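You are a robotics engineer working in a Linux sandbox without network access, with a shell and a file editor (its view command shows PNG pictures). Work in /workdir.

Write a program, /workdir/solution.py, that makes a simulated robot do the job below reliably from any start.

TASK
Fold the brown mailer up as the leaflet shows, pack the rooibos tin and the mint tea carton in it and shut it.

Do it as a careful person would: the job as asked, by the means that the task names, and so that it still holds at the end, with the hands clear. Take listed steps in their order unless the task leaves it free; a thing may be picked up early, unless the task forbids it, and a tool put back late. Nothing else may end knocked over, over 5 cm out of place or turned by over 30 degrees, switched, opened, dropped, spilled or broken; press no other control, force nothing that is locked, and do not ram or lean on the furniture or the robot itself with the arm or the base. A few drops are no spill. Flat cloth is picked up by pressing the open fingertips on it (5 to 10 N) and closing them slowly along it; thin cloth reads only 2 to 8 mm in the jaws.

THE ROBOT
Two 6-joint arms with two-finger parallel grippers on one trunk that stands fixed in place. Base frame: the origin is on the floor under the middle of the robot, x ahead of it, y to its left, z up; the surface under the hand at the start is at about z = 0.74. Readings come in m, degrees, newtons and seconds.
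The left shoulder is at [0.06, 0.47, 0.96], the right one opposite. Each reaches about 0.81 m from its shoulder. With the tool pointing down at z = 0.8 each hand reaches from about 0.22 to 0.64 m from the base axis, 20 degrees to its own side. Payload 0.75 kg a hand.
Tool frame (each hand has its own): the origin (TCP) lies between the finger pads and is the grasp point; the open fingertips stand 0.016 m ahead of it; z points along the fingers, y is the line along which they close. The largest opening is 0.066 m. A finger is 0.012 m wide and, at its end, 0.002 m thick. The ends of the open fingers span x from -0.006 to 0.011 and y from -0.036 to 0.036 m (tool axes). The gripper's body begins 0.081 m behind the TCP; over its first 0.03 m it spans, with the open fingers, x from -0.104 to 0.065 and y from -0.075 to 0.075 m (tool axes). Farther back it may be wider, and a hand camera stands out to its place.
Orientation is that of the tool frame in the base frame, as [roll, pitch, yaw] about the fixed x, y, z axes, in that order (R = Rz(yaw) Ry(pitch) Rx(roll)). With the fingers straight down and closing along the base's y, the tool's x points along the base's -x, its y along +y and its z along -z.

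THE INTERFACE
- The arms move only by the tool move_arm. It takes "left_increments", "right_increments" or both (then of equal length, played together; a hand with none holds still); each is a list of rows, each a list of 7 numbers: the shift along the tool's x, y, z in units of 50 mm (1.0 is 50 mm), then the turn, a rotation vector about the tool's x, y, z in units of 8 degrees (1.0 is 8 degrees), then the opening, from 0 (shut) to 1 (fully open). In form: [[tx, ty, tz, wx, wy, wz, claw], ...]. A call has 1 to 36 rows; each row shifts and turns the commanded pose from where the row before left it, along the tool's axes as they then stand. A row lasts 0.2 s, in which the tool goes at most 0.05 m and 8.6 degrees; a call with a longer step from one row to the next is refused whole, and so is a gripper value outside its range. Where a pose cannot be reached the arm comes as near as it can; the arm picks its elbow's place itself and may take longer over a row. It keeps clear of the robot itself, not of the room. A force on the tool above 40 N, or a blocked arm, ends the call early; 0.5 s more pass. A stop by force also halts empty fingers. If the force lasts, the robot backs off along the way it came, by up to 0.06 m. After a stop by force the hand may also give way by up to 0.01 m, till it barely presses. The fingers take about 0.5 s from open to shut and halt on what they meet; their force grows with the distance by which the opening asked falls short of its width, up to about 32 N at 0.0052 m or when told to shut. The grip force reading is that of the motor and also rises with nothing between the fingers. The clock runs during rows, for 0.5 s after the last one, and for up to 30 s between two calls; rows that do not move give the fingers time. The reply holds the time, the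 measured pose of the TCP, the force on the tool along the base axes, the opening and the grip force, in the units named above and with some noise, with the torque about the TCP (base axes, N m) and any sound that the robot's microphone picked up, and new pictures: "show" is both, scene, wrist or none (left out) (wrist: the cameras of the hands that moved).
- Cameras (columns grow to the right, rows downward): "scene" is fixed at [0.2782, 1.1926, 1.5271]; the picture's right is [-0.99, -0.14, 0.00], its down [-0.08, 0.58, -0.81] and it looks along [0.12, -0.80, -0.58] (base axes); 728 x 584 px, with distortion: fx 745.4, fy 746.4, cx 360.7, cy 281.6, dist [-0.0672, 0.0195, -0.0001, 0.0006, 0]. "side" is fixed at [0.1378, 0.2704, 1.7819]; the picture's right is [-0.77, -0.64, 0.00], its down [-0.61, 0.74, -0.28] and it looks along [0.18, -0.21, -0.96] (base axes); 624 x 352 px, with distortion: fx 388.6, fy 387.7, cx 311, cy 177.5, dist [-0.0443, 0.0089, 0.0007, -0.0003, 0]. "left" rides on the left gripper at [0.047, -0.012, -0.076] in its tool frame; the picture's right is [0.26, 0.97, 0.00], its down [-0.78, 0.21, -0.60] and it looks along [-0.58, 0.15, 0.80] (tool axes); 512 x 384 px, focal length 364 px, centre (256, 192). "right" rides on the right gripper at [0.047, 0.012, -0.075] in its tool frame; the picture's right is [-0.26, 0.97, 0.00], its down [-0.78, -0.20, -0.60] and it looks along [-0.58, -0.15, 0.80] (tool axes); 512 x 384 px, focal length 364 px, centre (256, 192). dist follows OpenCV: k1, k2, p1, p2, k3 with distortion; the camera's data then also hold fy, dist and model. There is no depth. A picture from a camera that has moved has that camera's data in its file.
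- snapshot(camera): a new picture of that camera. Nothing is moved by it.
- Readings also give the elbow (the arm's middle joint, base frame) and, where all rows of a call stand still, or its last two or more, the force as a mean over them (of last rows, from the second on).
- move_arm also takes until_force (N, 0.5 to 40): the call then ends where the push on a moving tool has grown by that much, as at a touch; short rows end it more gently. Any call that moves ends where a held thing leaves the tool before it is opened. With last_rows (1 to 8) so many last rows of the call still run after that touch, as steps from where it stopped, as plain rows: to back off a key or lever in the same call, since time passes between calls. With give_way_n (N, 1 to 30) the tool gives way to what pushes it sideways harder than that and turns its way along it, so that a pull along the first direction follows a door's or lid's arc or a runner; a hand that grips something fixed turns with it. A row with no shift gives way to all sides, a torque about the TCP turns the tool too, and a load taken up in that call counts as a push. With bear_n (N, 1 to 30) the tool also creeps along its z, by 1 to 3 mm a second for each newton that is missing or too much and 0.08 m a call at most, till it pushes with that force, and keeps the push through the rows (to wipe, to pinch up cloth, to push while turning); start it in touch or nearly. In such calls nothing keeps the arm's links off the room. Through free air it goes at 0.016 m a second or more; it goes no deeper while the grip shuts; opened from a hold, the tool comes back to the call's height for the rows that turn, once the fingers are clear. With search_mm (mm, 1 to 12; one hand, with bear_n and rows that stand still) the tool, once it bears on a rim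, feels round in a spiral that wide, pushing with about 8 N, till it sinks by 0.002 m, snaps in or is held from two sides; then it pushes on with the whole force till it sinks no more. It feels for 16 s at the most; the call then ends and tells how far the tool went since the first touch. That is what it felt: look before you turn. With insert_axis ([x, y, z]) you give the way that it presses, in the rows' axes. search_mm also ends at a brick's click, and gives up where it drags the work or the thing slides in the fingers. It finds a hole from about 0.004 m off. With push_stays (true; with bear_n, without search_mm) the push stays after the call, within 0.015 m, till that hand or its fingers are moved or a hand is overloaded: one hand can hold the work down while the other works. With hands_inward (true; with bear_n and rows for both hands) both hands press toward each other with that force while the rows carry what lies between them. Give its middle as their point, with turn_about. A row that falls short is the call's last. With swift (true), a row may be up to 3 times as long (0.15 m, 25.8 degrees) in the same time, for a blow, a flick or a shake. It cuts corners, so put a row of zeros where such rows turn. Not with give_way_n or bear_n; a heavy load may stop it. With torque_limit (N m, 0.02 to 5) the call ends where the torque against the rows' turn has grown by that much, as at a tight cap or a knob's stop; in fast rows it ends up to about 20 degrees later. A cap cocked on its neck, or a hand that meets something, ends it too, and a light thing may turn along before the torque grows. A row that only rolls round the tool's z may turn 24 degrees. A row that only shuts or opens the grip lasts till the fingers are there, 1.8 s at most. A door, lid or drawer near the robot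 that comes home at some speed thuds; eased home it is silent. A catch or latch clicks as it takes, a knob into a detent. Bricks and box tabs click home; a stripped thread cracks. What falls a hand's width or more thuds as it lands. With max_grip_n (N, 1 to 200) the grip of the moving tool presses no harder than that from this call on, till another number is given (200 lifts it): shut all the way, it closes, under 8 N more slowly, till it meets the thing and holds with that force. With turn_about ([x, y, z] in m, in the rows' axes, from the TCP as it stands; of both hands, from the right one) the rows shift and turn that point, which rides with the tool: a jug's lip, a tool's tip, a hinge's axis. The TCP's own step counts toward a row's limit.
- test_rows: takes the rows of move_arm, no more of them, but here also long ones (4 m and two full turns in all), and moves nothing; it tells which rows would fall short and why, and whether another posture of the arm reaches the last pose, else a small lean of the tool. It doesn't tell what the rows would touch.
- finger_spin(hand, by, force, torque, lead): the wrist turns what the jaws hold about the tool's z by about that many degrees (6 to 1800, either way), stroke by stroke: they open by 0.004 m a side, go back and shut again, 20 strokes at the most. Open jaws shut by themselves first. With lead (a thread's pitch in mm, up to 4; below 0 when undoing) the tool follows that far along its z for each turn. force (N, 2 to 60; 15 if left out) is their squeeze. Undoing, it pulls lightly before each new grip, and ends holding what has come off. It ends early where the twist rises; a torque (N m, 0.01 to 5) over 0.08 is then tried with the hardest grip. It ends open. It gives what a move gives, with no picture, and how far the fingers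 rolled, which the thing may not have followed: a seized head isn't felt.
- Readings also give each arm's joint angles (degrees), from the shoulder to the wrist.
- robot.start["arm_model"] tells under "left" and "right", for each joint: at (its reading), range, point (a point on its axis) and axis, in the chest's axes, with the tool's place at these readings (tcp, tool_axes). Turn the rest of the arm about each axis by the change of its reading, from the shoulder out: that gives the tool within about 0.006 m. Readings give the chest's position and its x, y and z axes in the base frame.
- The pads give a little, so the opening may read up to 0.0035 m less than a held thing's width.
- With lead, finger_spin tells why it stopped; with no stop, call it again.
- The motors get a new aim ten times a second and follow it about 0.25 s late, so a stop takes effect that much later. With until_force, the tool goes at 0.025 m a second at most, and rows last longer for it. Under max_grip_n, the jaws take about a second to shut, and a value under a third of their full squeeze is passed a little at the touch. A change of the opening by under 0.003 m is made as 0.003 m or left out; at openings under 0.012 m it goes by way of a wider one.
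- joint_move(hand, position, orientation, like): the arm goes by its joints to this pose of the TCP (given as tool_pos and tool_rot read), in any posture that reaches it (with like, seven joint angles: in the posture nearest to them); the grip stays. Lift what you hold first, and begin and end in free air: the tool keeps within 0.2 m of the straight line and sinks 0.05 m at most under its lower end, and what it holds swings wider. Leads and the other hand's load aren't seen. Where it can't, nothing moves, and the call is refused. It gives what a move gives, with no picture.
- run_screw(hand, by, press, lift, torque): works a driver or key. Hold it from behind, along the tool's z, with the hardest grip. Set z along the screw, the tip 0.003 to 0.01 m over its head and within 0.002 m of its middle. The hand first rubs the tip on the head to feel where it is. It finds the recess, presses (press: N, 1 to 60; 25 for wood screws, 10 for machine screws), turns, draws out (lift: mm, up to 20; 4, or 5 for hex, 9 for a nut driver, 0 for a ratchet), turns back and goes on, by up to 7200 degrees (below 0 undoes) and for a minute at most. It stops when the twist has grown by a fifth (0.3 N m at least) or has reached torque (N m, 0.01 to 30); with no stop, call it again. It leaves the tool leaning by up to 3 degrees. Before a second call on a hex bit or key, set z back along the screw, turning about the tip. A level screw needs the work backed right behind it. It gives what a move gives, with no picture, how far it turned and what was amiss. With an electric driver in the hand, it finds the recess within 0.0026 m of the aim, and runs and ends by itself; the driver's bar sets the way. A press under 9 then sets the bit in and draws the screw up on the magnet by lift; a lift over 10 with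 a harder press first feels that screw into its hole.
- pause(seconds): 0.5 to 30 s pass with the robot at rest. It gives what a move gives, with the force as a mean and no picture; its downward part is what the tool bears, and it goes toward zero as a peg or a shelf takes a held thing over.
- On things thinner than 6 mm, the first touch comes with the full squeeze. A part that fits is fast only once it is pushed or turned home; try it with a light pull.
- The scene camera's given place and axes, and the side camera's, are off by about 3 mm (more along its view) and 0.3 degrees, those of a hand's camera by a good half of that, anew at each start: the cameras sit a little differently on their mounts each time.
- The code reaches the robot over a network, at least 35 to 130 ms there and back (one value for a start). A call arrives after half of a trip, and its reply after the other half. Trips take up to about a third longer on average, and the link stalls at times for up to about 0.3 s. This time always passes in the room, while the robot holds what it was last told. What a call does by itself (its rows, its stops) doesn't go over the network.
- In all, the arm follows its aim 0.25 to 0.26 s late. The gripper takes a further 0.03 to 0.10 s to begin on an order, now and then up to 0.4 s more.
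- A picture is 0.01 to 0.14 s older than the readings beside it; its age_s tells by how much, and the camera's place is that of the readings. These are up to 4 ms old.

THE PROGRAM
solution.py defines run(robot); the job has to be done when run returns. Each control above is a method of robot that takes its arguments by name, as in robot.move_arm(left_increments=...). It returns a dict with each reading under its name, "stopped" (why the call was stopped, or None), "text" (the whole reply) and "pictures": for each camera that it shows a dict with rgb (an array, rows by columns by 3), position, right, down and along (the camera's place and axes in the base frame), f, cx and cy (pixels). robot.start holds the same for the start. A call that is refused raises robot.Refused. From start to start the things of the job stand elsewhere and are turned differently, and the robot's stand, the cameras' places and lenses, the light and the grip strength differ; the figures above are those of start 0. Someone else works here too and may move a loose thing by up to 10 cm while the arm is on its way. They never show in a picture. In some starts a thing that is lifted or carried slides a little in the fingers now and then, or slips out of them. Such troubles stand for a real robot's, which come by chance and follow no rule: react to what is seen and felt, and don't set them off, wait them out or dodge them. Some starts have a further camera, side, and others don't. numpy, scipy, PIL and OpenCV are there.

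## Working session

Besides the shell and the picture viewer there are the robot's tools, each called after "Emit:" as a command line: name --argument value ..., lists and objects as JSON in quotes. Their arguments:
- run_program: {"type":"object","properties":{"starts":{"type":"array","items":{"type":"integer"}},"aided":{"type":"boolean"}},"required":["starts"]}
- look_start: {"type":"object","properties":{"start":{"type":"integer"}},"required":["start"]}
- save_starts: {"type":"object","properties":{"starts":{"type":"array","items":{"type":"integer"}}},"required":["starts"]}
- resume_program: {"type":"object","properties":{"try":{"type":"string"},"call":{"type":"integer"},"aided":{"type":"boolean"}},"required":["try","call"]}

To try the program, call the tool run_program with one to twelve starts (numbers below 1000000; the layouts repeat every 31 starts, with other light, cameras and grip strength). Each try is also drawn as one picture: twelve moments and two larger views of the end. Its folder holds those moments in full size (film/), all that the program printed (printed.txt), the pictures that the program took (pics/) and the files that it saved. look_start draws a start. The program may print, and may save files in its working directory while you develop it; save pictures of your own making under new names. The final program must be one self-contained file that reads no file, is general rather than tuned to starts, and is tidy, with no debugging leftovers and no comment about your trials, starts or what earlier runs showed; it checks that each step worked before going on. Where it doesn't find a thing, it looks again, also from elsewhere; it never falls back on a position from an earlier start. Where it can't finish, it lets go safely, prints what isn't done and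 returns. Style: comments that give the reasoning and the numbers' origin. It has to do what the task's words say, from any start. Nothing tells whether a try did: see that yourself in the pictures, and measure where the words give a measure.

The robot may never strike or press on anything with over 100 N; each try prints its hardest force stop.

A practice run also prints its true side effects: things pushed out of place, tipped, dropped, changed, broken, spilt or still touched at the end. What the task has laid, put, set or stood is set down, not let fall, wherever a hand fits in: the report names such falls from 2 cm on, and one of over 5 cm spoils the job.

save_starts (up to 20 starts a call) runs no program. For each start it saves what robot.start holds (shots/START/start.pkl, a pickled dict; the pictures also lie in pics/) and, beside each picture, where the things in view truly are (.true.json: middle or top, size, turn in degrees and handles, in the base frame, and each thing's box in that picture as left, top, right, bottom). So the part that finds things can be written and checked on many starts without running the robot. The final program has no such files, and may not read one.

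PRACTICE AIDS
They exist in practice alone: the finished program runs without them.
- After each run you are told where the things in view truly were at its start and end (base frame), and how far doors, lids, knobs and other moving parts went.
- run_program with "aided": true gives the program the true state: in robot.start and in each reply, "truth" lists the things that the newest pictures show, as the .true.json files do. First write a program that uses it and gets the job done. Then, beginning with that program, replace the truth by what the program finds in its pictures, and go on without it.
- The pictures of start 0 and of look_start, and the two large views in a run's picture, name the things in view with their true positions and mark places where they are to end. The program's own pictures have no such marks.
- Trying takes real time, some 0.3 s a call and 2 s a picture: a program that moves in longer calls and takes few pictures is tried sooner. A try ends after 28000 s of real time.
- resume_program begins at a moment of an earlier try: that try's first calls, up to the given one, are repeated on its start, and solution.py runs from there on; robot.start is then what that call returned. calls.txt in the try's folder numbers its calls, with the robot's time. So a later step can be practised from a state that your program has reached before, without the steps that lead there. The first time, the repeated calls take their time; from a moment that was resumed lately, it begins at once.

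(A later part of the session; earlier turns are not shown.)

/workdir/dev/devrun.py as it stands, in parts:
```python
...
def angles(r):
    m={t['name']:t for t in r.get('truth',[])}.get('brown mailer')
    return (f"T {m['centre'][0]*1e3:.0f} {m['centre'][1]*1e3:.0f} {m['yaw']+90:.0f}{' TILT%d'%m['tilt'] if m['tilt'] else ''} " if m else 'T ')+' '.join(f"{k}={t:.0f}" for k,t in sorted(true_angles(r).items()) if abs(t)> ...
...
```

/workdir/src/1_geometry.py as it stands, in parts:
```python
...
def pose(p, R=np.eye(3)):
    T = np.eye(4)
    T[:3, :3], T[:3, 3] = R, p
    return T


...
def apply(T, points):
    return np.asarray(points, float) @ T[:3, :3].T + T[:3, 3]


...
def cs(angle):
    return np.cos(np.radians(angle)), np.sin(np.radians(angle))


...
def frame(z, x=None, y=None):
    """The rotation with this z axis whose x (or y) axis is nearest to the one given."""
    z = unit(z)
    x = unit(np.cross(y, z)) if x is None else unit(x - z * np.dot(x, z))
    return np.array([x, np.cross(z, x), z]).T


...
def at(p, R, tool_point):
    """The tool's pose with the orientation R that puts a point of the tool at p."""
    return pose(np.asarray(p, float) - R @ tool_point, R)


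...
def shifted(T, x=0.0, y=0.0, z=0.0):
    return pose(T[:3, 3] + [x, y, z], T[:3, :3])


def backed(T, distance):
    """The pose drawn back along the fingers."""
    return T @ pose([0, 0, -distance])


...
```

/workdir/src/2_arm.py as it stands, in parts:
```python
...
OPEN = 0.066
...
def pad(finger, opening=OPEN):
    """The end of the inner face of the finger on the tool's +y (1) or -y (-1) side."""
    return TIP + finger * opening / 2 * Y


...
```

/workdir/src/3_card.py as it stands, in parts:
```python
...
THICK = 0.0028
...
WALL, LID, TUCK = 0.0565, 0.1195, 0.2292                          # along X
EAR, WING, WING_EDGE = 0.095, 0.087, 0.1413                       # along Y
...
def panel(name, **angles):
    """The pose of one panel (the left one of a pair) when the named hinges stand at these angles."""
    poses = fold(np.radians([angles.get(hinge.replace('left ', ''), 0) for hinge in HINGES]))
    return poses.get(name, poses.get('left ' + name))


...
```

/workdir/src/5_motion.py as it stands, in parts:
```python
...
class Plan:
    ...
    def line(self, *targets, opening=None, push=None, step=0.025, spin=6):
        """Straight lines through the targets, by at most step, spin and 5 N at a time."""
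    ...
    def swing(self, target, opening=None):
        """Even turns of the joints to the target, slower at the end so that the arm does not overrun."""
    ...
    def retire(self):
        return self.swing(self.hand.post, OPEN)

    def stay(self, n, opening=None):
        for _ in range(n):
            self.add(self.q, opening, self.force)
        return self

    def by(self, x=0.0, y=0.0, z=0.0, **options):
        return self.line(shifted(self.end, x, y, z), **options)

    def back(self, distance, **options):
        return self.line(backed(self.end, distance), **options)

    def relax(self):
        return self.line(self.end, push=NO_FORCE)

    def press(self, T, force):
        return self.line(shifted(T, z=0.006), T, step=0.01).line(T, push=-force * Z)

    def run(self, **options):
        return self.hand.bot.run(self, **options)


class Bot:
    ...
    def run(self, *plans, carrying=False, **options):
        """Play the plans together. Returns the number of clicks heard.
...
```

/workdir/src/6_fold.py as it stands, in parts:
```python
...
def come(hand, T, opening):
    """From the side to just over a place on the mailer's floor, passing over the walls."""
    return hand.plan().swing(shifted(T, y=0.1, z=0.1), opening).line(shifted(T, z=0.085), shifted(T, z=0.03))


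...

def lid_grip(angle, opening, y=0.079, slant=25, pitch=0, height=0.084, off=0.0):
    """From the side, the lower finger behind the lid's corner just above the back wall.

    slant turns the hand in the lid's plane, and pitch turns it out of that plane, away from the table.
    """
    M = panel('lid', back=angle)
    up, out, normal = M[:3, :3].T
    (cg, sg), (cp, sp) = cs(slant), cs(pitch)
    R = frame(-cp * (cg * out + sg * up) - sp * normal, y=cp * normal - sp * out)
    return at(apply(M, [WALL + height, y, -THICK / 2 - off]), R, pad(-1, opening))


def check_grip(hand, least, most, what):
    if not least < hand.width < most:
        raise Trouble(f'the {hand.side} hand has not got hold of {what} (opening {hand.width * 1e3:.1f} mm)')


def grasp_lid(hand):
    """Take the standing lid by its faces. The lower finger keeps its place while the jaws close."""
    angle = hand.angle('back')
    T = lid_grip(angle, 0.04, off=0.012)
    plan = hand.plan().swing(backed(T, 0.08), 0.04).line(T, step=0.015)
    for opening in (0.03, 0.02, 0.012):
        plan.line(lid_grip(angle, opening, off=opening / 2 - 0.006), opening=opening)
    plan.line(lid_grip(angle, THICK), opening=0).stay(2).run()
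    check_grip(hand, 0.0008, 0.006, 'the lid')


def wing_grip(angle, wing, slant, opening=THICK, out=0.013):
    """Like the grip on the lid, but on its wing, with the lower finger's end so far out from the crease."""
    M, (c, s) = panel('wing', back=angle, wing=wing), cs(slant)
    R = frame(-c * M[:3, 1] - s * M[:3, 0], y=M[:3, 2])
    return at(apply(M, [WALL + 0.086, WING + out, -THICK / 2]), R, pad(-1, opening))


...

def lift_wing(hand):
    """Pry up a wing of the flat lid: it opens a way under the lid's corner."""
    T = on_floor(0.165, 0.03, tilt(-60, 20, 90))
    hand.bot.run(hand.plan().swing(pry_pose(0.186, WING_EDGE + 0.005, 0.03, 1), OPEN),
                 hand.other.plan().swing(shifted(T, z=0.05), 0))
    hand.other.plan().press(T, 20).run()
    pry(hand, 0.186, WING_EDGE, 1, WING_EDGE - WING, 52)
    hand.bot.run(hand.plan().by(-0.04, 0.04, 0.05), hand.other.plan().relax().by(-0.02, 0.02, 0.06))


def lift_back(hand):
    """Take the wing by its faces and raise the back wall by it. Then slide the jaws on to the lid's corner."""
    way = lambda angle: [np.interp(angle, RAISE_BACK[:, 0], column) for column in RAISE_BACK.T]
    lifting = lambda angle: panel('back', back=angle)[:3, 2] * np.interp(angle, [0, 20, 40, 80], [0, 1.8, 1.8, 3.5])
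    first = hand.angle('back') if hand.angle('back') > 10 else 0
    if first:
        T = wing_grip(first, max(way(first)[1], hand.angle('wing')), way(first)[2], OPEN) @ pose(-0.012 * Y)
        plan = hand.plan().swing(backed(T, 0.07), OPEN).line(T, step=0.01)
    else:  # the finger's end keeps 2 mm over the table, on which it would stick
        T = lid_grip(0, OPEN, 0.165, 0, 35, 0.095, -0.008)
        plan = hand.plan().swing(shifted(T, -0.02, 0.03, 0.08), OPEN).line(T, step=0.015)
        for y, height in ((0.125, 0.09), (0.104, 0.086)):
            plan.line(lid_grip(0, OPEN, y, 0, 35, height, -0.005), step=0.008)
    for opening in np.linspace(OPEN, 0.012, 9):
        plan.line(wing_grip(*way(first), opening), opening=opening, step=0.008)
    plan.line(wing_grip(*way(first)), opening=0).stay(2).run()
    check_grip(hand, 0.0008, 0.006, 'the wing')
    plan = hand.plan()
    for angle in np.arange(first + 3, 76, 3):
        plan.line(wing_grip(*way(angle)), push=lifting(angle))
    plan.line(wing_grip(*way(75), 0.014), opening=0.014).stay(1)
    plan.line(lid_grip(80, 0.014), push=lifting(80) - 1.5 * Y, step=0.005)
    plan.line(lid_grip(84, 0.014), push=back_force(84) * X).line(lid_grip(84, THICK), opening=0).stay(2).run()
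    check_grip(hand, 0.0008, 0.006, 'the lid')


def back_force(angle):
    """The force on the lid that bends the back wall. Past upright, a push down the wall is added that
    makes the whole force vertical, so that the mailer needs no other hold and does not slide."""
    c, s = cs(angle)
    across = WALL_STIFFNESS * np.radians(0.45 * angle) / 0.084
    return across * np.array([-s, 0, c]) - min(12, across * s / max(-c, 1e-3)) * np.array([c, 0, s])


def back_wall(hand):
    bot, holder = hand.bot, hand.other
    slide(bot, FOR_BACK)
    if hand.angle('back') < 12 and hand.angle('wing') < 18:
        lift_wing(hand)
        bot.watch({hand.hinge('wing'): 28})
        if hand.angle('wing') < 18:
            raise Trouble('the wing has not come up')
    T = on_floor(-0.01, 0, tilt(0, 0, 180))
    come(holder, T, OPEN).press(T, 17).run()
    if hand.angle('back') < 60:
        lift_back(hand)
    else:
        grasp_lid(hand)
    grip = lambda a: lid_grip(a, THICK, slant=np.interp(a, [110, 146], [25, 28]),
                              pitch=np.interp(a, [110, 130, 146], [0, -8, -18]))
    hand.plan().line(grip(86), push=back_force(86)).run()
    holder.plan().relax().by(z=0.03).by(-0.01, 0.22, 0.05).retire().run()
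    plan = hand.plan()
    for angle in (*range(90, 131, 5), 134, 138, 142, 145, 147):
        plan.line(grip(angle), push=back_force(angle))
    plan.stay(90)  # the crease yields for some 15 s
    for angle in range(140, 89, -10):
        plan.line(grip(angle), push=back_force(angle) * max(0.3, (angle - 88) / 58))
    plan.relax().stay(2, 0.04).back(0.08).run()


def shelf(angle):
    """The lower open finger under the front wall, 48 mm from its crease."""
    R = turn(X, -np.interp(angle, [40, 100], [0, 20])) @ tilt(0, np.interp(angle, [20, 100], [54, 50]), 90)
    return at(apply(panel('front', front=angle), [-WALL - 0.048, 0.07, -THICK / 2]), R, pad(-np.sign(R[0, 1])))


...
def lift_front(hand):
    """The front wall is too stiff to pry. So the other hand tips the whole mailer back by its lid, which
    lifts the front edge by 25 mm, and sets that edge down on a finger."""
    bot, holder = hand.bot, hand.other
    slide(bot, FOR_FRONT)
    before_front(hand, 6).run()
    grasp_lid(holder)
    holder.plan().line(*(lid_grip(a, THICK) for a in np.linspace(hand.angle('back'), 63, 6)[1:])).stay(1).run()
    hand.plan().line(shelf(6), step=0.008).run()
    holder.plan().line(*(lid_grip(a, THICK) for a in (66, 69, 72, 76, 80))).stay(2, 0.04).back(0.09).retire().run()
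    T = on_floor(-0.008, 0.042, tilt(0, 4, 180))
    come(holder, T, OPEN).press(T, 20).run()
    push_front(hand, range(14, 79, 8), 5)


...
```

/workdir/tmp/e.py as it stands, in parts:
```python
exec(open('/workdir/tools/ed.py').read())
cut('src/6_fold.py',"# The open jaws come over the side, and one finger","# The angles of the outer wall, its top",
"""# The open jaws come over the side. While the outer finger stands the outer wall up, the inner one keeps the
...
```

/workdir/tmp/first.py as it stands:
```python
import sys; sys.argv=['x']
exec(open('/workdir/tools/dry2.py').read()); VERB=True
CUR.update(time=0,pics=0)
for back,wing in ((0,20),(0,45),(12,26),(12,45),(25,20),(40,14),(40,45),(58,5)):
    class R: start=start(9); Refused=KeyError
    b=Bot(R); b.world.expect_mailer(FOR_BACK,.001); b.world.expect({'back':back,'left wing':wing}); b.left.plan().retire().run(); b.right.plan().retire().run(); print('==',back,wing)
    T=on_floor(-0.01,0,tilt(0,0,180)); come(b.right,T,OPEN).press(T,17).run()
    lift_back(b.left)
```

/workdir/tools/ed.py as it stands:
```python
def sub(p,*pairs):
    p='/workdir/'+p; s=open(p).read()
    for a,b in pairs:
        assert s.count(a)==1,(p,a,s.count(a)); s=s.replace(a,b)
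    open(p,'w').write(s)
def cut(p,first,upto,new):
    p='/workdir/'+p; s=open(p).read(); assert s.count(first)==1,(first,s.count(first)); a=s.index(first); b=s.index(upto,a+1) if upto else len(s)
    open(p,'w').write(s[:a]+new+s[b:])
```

```bash
cd /workdir; python3 - <<'E'
import sys; sys.path.insert(0,'tools')
from ed import *
cut('src/6_fold.py',"def lid_grip(angle, opening,","def check_grip(",'''def wing_grip(angle, wing, slant, opening=THICK, out=0.011):
    """From the side, just above the back wall, with that wall and the lid's wing at these angles.

    slant turns the hand in the wing's plane. The lower finger's end is so far out from the wing's crease.
    """
    M, (c, s) = panel('wing', back=angle, wing=wing), cs(slant)
    R = frame(-c * M[:3, 1] - s * M[:3, 0], y=M[:3, 2])
    return at(apply(M, [WALL + 0.084, WING + out, -THICK / 2]), R, pad(-1, opening))


def lid_grip(angle, opening=THICK, off=0.0):
    return wing_grip(angle, 0, 25, opening, -0.008) @ pose(-off * Y)


''')
sub('src/6_fold.py',("lid_grip(angle, opening, off=opening / 2 - 0.006)","lid_grip(angle, opening, opening / 2 - 0.006)"),("lid_grip(angle, 0.04, off=0.012)","lid_grip(angle, 0.04, 0.012)"),
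("plan.line(lid_grip(angle, THICK), opening=0)","plan.line(lid_grip(angle), opening=0)"),
("holder.plan().line(*(lid_grip(a, THICK) for a in np.linspace(hand.angle('back'), 63, 6)[1:])).stay(1).run()","holder.plan().line(*map(lid_grip, np.linspace(hand.angle('back'), 63, 6)[1:])).stay(1).run()"),
("holder.plan().line(*(lid_grip(a, THICK) for a in (66, 69, 72, 76, 80)))","holder.plan().line(*map(lid_grip, (66, 69, 72, 76, 80)))"))
cut('src/6_fold.py',"def wing_grip(angle, wing, slant, opening=THICK, out=0.013):","def lift_wing(hand):",'''# The angles of the back wall and the wing, and the hand's slant, that keep the hand's body over the table.
BEND_BACK = np.array([(0, 43, 0), (15, 37, 8), (30, 27, 17), (45, 14, 24), (60, 5, 25), (80, 0, 25), (110, 0, 25),
                      (130, -8, 27), (146, -18, 28)])


def back_grip(angle, opening=THICK):
    return wing_grip(*(np.interp(angle, BEND_BACK[:, 0], column) for column in BEND_BACK.T), opening)


''')
cut('src/6_fold.py',"def lift_back(hand):","def back_force(angle):",'''def grasp_wing(hand, angle):
    """Take the wing by its faces. The lower finger keeps its place while the jaws close."""
    if angle:
        widest, T = 0.054, back_grip(angle, 0.054) @ pose(-0.012 * Y)
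        plan = hand.plan().swing(backed(T, 0.07), widest).line(T, step=0.01)
    else:  # the finger comes in 2 mm over the table, on which it would stick
        widest, T = OPEN, shifted(wing_grip(0, 35, 0, OPEN), z=-0.0015)
        plan = hand.plan().swing(shifted(T, -0.01, 0.1, 0.083), widest).line(shifted(T, 0.011, 0.068, 0.003), step=0.015)
        plan.line(shifted(T, 0.006, 0.028), shifted(T, y=0.007), step=0.008)
    for opening in np.linspace(widest, 0.012, 9):
        plan.line(back_grip(angle, opening), opening=opening, step=0.008)
    plan.line(back_grip(angle), opening=0).stay(2).run()
    check_grip(hand, 0.0008, 0.006, 'the wing')


''')
cut('src/6_fold.py',"""    come(holder, T, OPEN).press(T, 17).run()
""","def shelf(angle):",'''    come(holder, T, OPEN).press(T, 17).run()
    first = min(hand.angle('back'), 84) if hand.angle('back') > 10 else 0
    grasp_wing(hand, first)
    plan = hand.plan()
    for angle in (*np.arange(first + 3, 85, 3), 86):
        plan.line(back_grip(angle), push=back_force(angle))
    plan.run()
    check_grip(hand, 0.0008, 0.006, 'the wing')
    holder.plan().relax().by(z=0.03).by(-0.01, 0.22, 0.05).retire().run()
    plan = hand.plan()
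    for angle in (*range(90, 131, 5), 134, 138, 142, 145, 147):
        plan.line(back_grip(angle), push=back_force(angle))
    plan.stay(90)  # the crease yields for some 15 s
    for angle in range(140, 89, -10):
        plan.line(back_grip(angle), push=back_force(angle) * max(0.3, (angle - 88) / 58))
    plan.relax().stay(2, 0.04).back(0.06).run()


''')
sub('src/6_fold.py',("""    return across * np.array([-s, 0, c]) - min(12, across * s / max(-c, 1e-3)) * np.array([c, 0, s])
""","""    along = min(12, across * s / max(-c, 1e-3)) if angle > 85 else 0
    return across * np.array([-s, 0, c]) - along * np.array([c, 0, s])
"""),("""    return wing_grip(*(np.interp(angle, BEND_BACK[:, 0], column) for column in BEND_BACK.T), opening)""","""    return wing_grip(angle, *(np.interp(angle, BEND_BACK[:, 0], column) for column in BEND_BACK.T[1:]), opening)"""),
('''"""Pry up a wing of the flat lid: it opens a way under the lid's corner."""''','''"""Pry up a wing of the flat lid, to have something to raise the back wall by."""'''))
E
sed -n '/^def wing_grip/,/^def shelf/p' src/6_fold.py
python3 tools/dry2.py "[9]" v 2>&1 | grep -i "back_wall\|trouble" | cut -c1-190 | tail -6;  sed -i 's/    lift_back(b.left)/    slide=lambda *a:None; back_wall(b.left)/; s/^    T=on_floor.*//; s/(58,5))/(58,5),(70,0),(77,0))/' tmp/first.py; python3 tmp/first.py | grep "==\|grasp_wing\|back_wall:[0-9]* l" | cut -c1-150
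```

```text
def wing_grip(angle, wing, slant, opening=THICK, out=0.011):
    """From the side, just above the back wall, with that wall and the lid's wing at these angles.

    slant turns the hand in the wing's plane. The lower finger's end is so far out from the wing's crease.
    """
    M, (c, s) = panel('wing', back=angle, wing=wing), cs(slant)
    R = frame(-c * M[:3, 1] - s * M[:3, 0], y=M[:3, 2])
    return at(apply(M, [WALL + 0.084, WING + out, -THICK / 2]), R, pad(-1, opening))


def lid_grip(angle, opening=THICK, off=0.0):
    return wing_grip(angle, 0, 25, opening, -0.008) @ pose(-off * Y)


def check_grip(hand, least, most, what):
    if not least < hand.width < most:
        raise Trouble(f'the {hand.side} hand has not got hold of {what} (opening {hand.width * 1e3:.1f} mm)')


def grasp_lid(hand):
    """Take the standing lid by its faces. The lower finger keeps its place while the jaws close."""
    angle = hand.angle('back')
    T = lid_grip(angle, 0.04, 0.012)
    plan = hand.plan().swing(backed(T, 0.08), 0.04).line(T, step=0.015)
    for opening in (0.03, 0.02, 0.012):
        plan.line(lid_grip(angle, opening, opening / 2 - 0.006), opening=opening)
    plan.line(lid_grip(angle), opening=0).stay(2).run()
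    check_grip(hand, 0.0008, 0.006, 'the lid')


# The angles of the back wall and the wing, and the hand's slant, that keep the hand's body over the table.
BEND_BACK = np.array([(0, 43, 0), (15, 37, 8), (30, 27, 17), (45, 14, 24), (60, 5, 25), (80, 0, 25), (110, 0, 25),
                      (130, -8, 27), (146, -18, 28)])


def back_grip(angle, opening=THICK):
    return wing_grip(angle, *(np.interp(angle, BEND_BACK[:, 0], column) for column in BEND_BACK.T[1:]), opening)


def lift_wing(hand):
    """Pry up a wing of the flat lid, to have something to raise the back wall by."""
    T = on_floor(0.165, 0.03, tilt(-60, 20, 90))
    hand.bot.run(hand.plan().swing(pry_pose(0.186, WING_EDGE + 0.005, 0.03, 1), OPEN),
                 hand.other.plan().swing(shifted(T, z=0.05), 0))
    hand.other.plan().press(T, 20).run()
    pry(hand, 0.186, WING_EDGE, 1, WING_EDGE - WING, 52)
    hand.bot.run(hand.plan().by(-0.04, 0.04, 0.05), hand.other.plan().relax().by(-0.02, 0.02, 0.06))


def grasp_wing(hand, angle):
    """Take the wing by its faces. The lower finger keeps its place while the jaws close."""
    if angle:
        widest, T = 0.054, back_grip(angle, 0.054) @ pose(-0.012 * Y)
        plan = hand.plan().swing(backed(T, 0.07), widest).line(T, step=0.01)
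    else:  # the finger comes in 2 mm over the table, on which it would stick
        widest, T = OPEN, shifted(wing_grip(0, 35, 0, OPEN), z=-0.0015)
        plan = hand.plan().swing(shifted(T, -0.01, 0.1, 0.083), widest).line(shifted(T, 0.011, 0.068, 0.003), step=0.015)
        plan.line(shifted(T, 0.006, 0.028), shifted(T, y=0.007), step=0.008)
    for opening in np.linspace(widest, 0.012, 9):
        plan.line(back_grip(angle, opening), opening=opening, step=0.008)
    plan.line(back_grip(angle), opening=0).stay(2).run()
    check_grip(hand, 0.0008, 0.006, 'the wing')


def back_force(angle):
    """The force on the lid that bends the back wall. Past upright, a push down the wall is added that
    makes the whole force vertical, so that the mailer needs no other hold and does not slide."""
    c, s = cs(angle)
    across = WALL_STIFFNESS * np.radians(0.45 * angle) / 0.084
    along = min(12, across * s / max(-c, 1e-3)) if angle > 85 else 0
    return across * np.array([-s, 0, c]) - along * np.array([c, 0, s])


def back_wall(hand):
    bot, holder = hand.bot, hand.other
    slide(bot, FOR_BACK)
    if hand.angle('back') < 12 and hand.angle('wing') < 18:
        lift_wing(hand)
        bot.watch({hand.hinge('wing'): 28})
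        if hand.angle('wing') < 18:
            raise Trouble('the wing has not come up')
    T = on_floor(-0.01, 0, tilt(0, 0, 180))
    come(holder, T, OPEN).press(T, 17).run()
    first = min(hand.angle('back'), 84) if hand.angle('back') > 10 else 0
    grasp_wing(hand, first)
    plan = hand.plan()
    for angle in (*np.arange(first + 3, 85, 3), 86):
        plan.line(back_grip(angle), push=back_force(angle))
    plan.run()
    check_grip(hand, 0.0008, 0.006, 'the wing')
    holder.plan().relax().by(z=0.03).by(-0.01, 0.22, 0.05).retire().run()
    plan = hand.plan()
    for angle in (*range(90, 131, 5), 134, 138, 142, 145, 147):
        plan.line(back_grip(angle), push=back_force(angle))
    plan.stay(90)  # the crease yields for some 15 s
    for angle in range(140, 89, -10):
        plan.line(back_grip(angle), push=back_force(angle) * max(0.3, (angle - 88) / 58))
    plan.relax().stay(2, 0.04).back(0.06).run()


def shelf(angle):
plate 67 table 120 j1     watch:287/back_wall:210 r 30 q 28 3 133 37 38 -90 |q5| 38 jump 8 room 30 clr 67 card 1000
plate 19 table 89 j1     back_wall:214 r 32 q 63 50 71 0 60 -117 |q5| 39 jump 6 room 20 clr 19 card 98
plate 67 table 12 j5     grasp_wing:192/back_wall:216 l 70 q 29 45 96 77 41 147 |q5| 38 jump 8 room 21 clr 12 card -6
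plate 118 table 12 j1     back_wall:220 l 31 q 29 34 117 101 55 36 |q5| 41 jump 5 room 25 clr 12 card -4
plate 19 table 89 j1     back_wall:222 r 32 q 28 3 133 37 38 -90 |q5| 38 jump 7 room 20 clr 19 card 98
plate 29 table 17 j3     back_wall:229 l 122 q 21 26 125 96 58 32 |q5| 50 jump 9 room 28 clr 17 card 49
== 0 20
plate 67 table 12 j5     grasp_wing:192/back_wall:216 l 70 q 29 45 96 77 41 147 |q5| 38 jump 8 room 21 clr 12 card -5
plate 118 table 12 j1     back_wall:220 l 31 q 29 34 117 101 55 36 |q5| 41 jump 5 room 25 clr 12 card 2
plate 29 table 17 j3     back_wall:229 l 122 q 21 26 125 96 58 32 |q5| 50 jump 9 room 28 clr 17 card 53
== 0 45
plate 67 table 12 j5     grasp_wing:192/back_wall:216 l 70 q 29 45 96 77 41 147 |q5| 38 jump 8 room 21 clr 12 card -1
plate 118 table 12 j1     back_wall:220 l 31 q 29 34 117 101 55 36 |q5| 41 jump 5 room 25 clr 12 card -5
plate 29 table 17 j3     back_wall:229 l 122 q 21 26 125 96 58 32 |q5| 50 jump 9 room 28 clr 17 card 46
== 12 26
plate 73 table 15 j1     grasp_wing:192/back_wall:216 l 60 q 28 43 99 84 43 131 |q5| 38 jump 6 room 27 clr 15 card -6
plate 118 table 16 j1     back_wall:220 l 27 q 29 34 117 101 55 36 |q5| 44 jump 5 room 27 clr 16 card -5
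plate 29 table 17 j3     back_wall:229 l 122 q 21 26 125 96 58 32 |q5| 50 jump 9 room 28 clr 17 card 38
== 12 45
plate 73 table 15 j1     grasp_wing:192/back_wall:216 l 60 q 28 43 99 84 43 131 |q5| 38 jump 6 room 27 clr 15 card -3
plate 118 table 16 j1     back_wall:220 l 27 q 29 34 117 101 55 36 |q5| 44 jump 5 room 27 clr 16 card -5
plate 29 table 17 j3     back_wall:229 l 122 q 21 26 125 96 58 32 |q5| 50 jump 9 room 28 clr 17 card 39
== 25 20
plate 73 table 18 j1     grasp_wing:192/back_wall:216 l 60 q 27 43 101 88 49 114 |q5| 38 jump 6 room 27 clr 18 card -5
plate 118 table 19 j1     back_wall:220 l 22 q 29 34 117 101 55 36 |q5| 50 jump 4 room 27 clr 19 card -5
plate 29 table 17 j3     back_wall:229 l 122 q 21 26 125 96 58 32 |q5| 50 jump 9 room 28 clr 17 card 30
== 40 14
plate 73 table 23 j1     grasp_wing:192/back_wall:216 l 56 q 25 43 100 87 57 97 |q5| 38 jump 6 room 27 clr 23 card -2
plate 118 table 20 j1     back_wall:220 l 17 q 29 34 117 101 55 36 |q5| 55 jump 4 room 27 clr 20 card -8
plate 29 table 17 j3     back_wall:229 l 122 q 21 26 125 96 58 32 |q5| 50 jump 9 room 28 clr 17 card 21
== 40 45
plate 73 table 23 j1     grasp_wing:192/back_wall:216 l 56 q 25 43 100 87 57 97 |q5| 38 jump 6 room 27 clr 23 card -8
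plate 118 table 20 j1     back_wall:220 l 17 q 29 34 117 101 55 36 |q5| 55 jump 4 room 27 clr 20 card -6
plate 29 table 17 j3     back_wall:229 l 122 q 21 26 125 96 58 32 |q5| 50 jump 9 room 28 clr 17 card 14
== 58 5
plate 73 table 21 j1     grasp_wing:192/back_wall:216 l 53 q 25 42 103 88 61 74 |q5| 38 jump 5 room 28 clr 21 card -1
plate 118 table 20 j1     back_wall:220 l 11 q 29 34 117 101 55 36 |q5| 55 jump 4 room 29 clr 20 card -7
plate 29 table 17 j3     back_wall:229 l 122 q 21 26 125 96 58 32 |q5| 50 jump 9 room 28 clr 17 card 6
== 70 0
plate 71 table 21 j1     grasp_wing:192/back_wall:216 l 53 q 26 39 108 92 59 59 |q5| 38 jump 5 room 31 clr 14 card -1
plate 118 table 21 j1     back_wall:220 l 7 q 29 34 117 101 55 36 |q5| 55 jump 4 room 32 clr 21 card -9
plate 29 table 17 j3     back_wall:229 l 122 q 21 26 125 96 58 32 |q5| 50 jump 9 room 28 clr 17 card -7
== 77 0
plate 70 table 22 j1     grasp_wing:192/back_wall:216 l 51 q 27 37 112 95 58 49 |q5| 38 jump 5 room 33 clr 16 card -0
plate 118 table 23 j1     back_wall:220 l 5 q 29 34 117 101 55 36 |q5| 55 jump 4 room 34 clr 23 card -9
plate 29 table 17 j3     back_wall:229 l 122 q 21 26 125 96 58 32 |q5| 50 jump 9 room 28 clr 17 card -4
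```

```bash
cd /workdir && awk 'length>120 {print FILENAME": "FNR}' src/*.py; wc -l src/*.py
```

```text
src/6_fold.py: 188
   137 src/1_geometry.py
   115 src/2_arm.py
   134 src/3_card.py
   430 src/4_sight.py
   316 src/5_motion.py
   482 src/6_fold.py
   373 src/7_pack.py
    99 src/8_job.py
  2086 total
```

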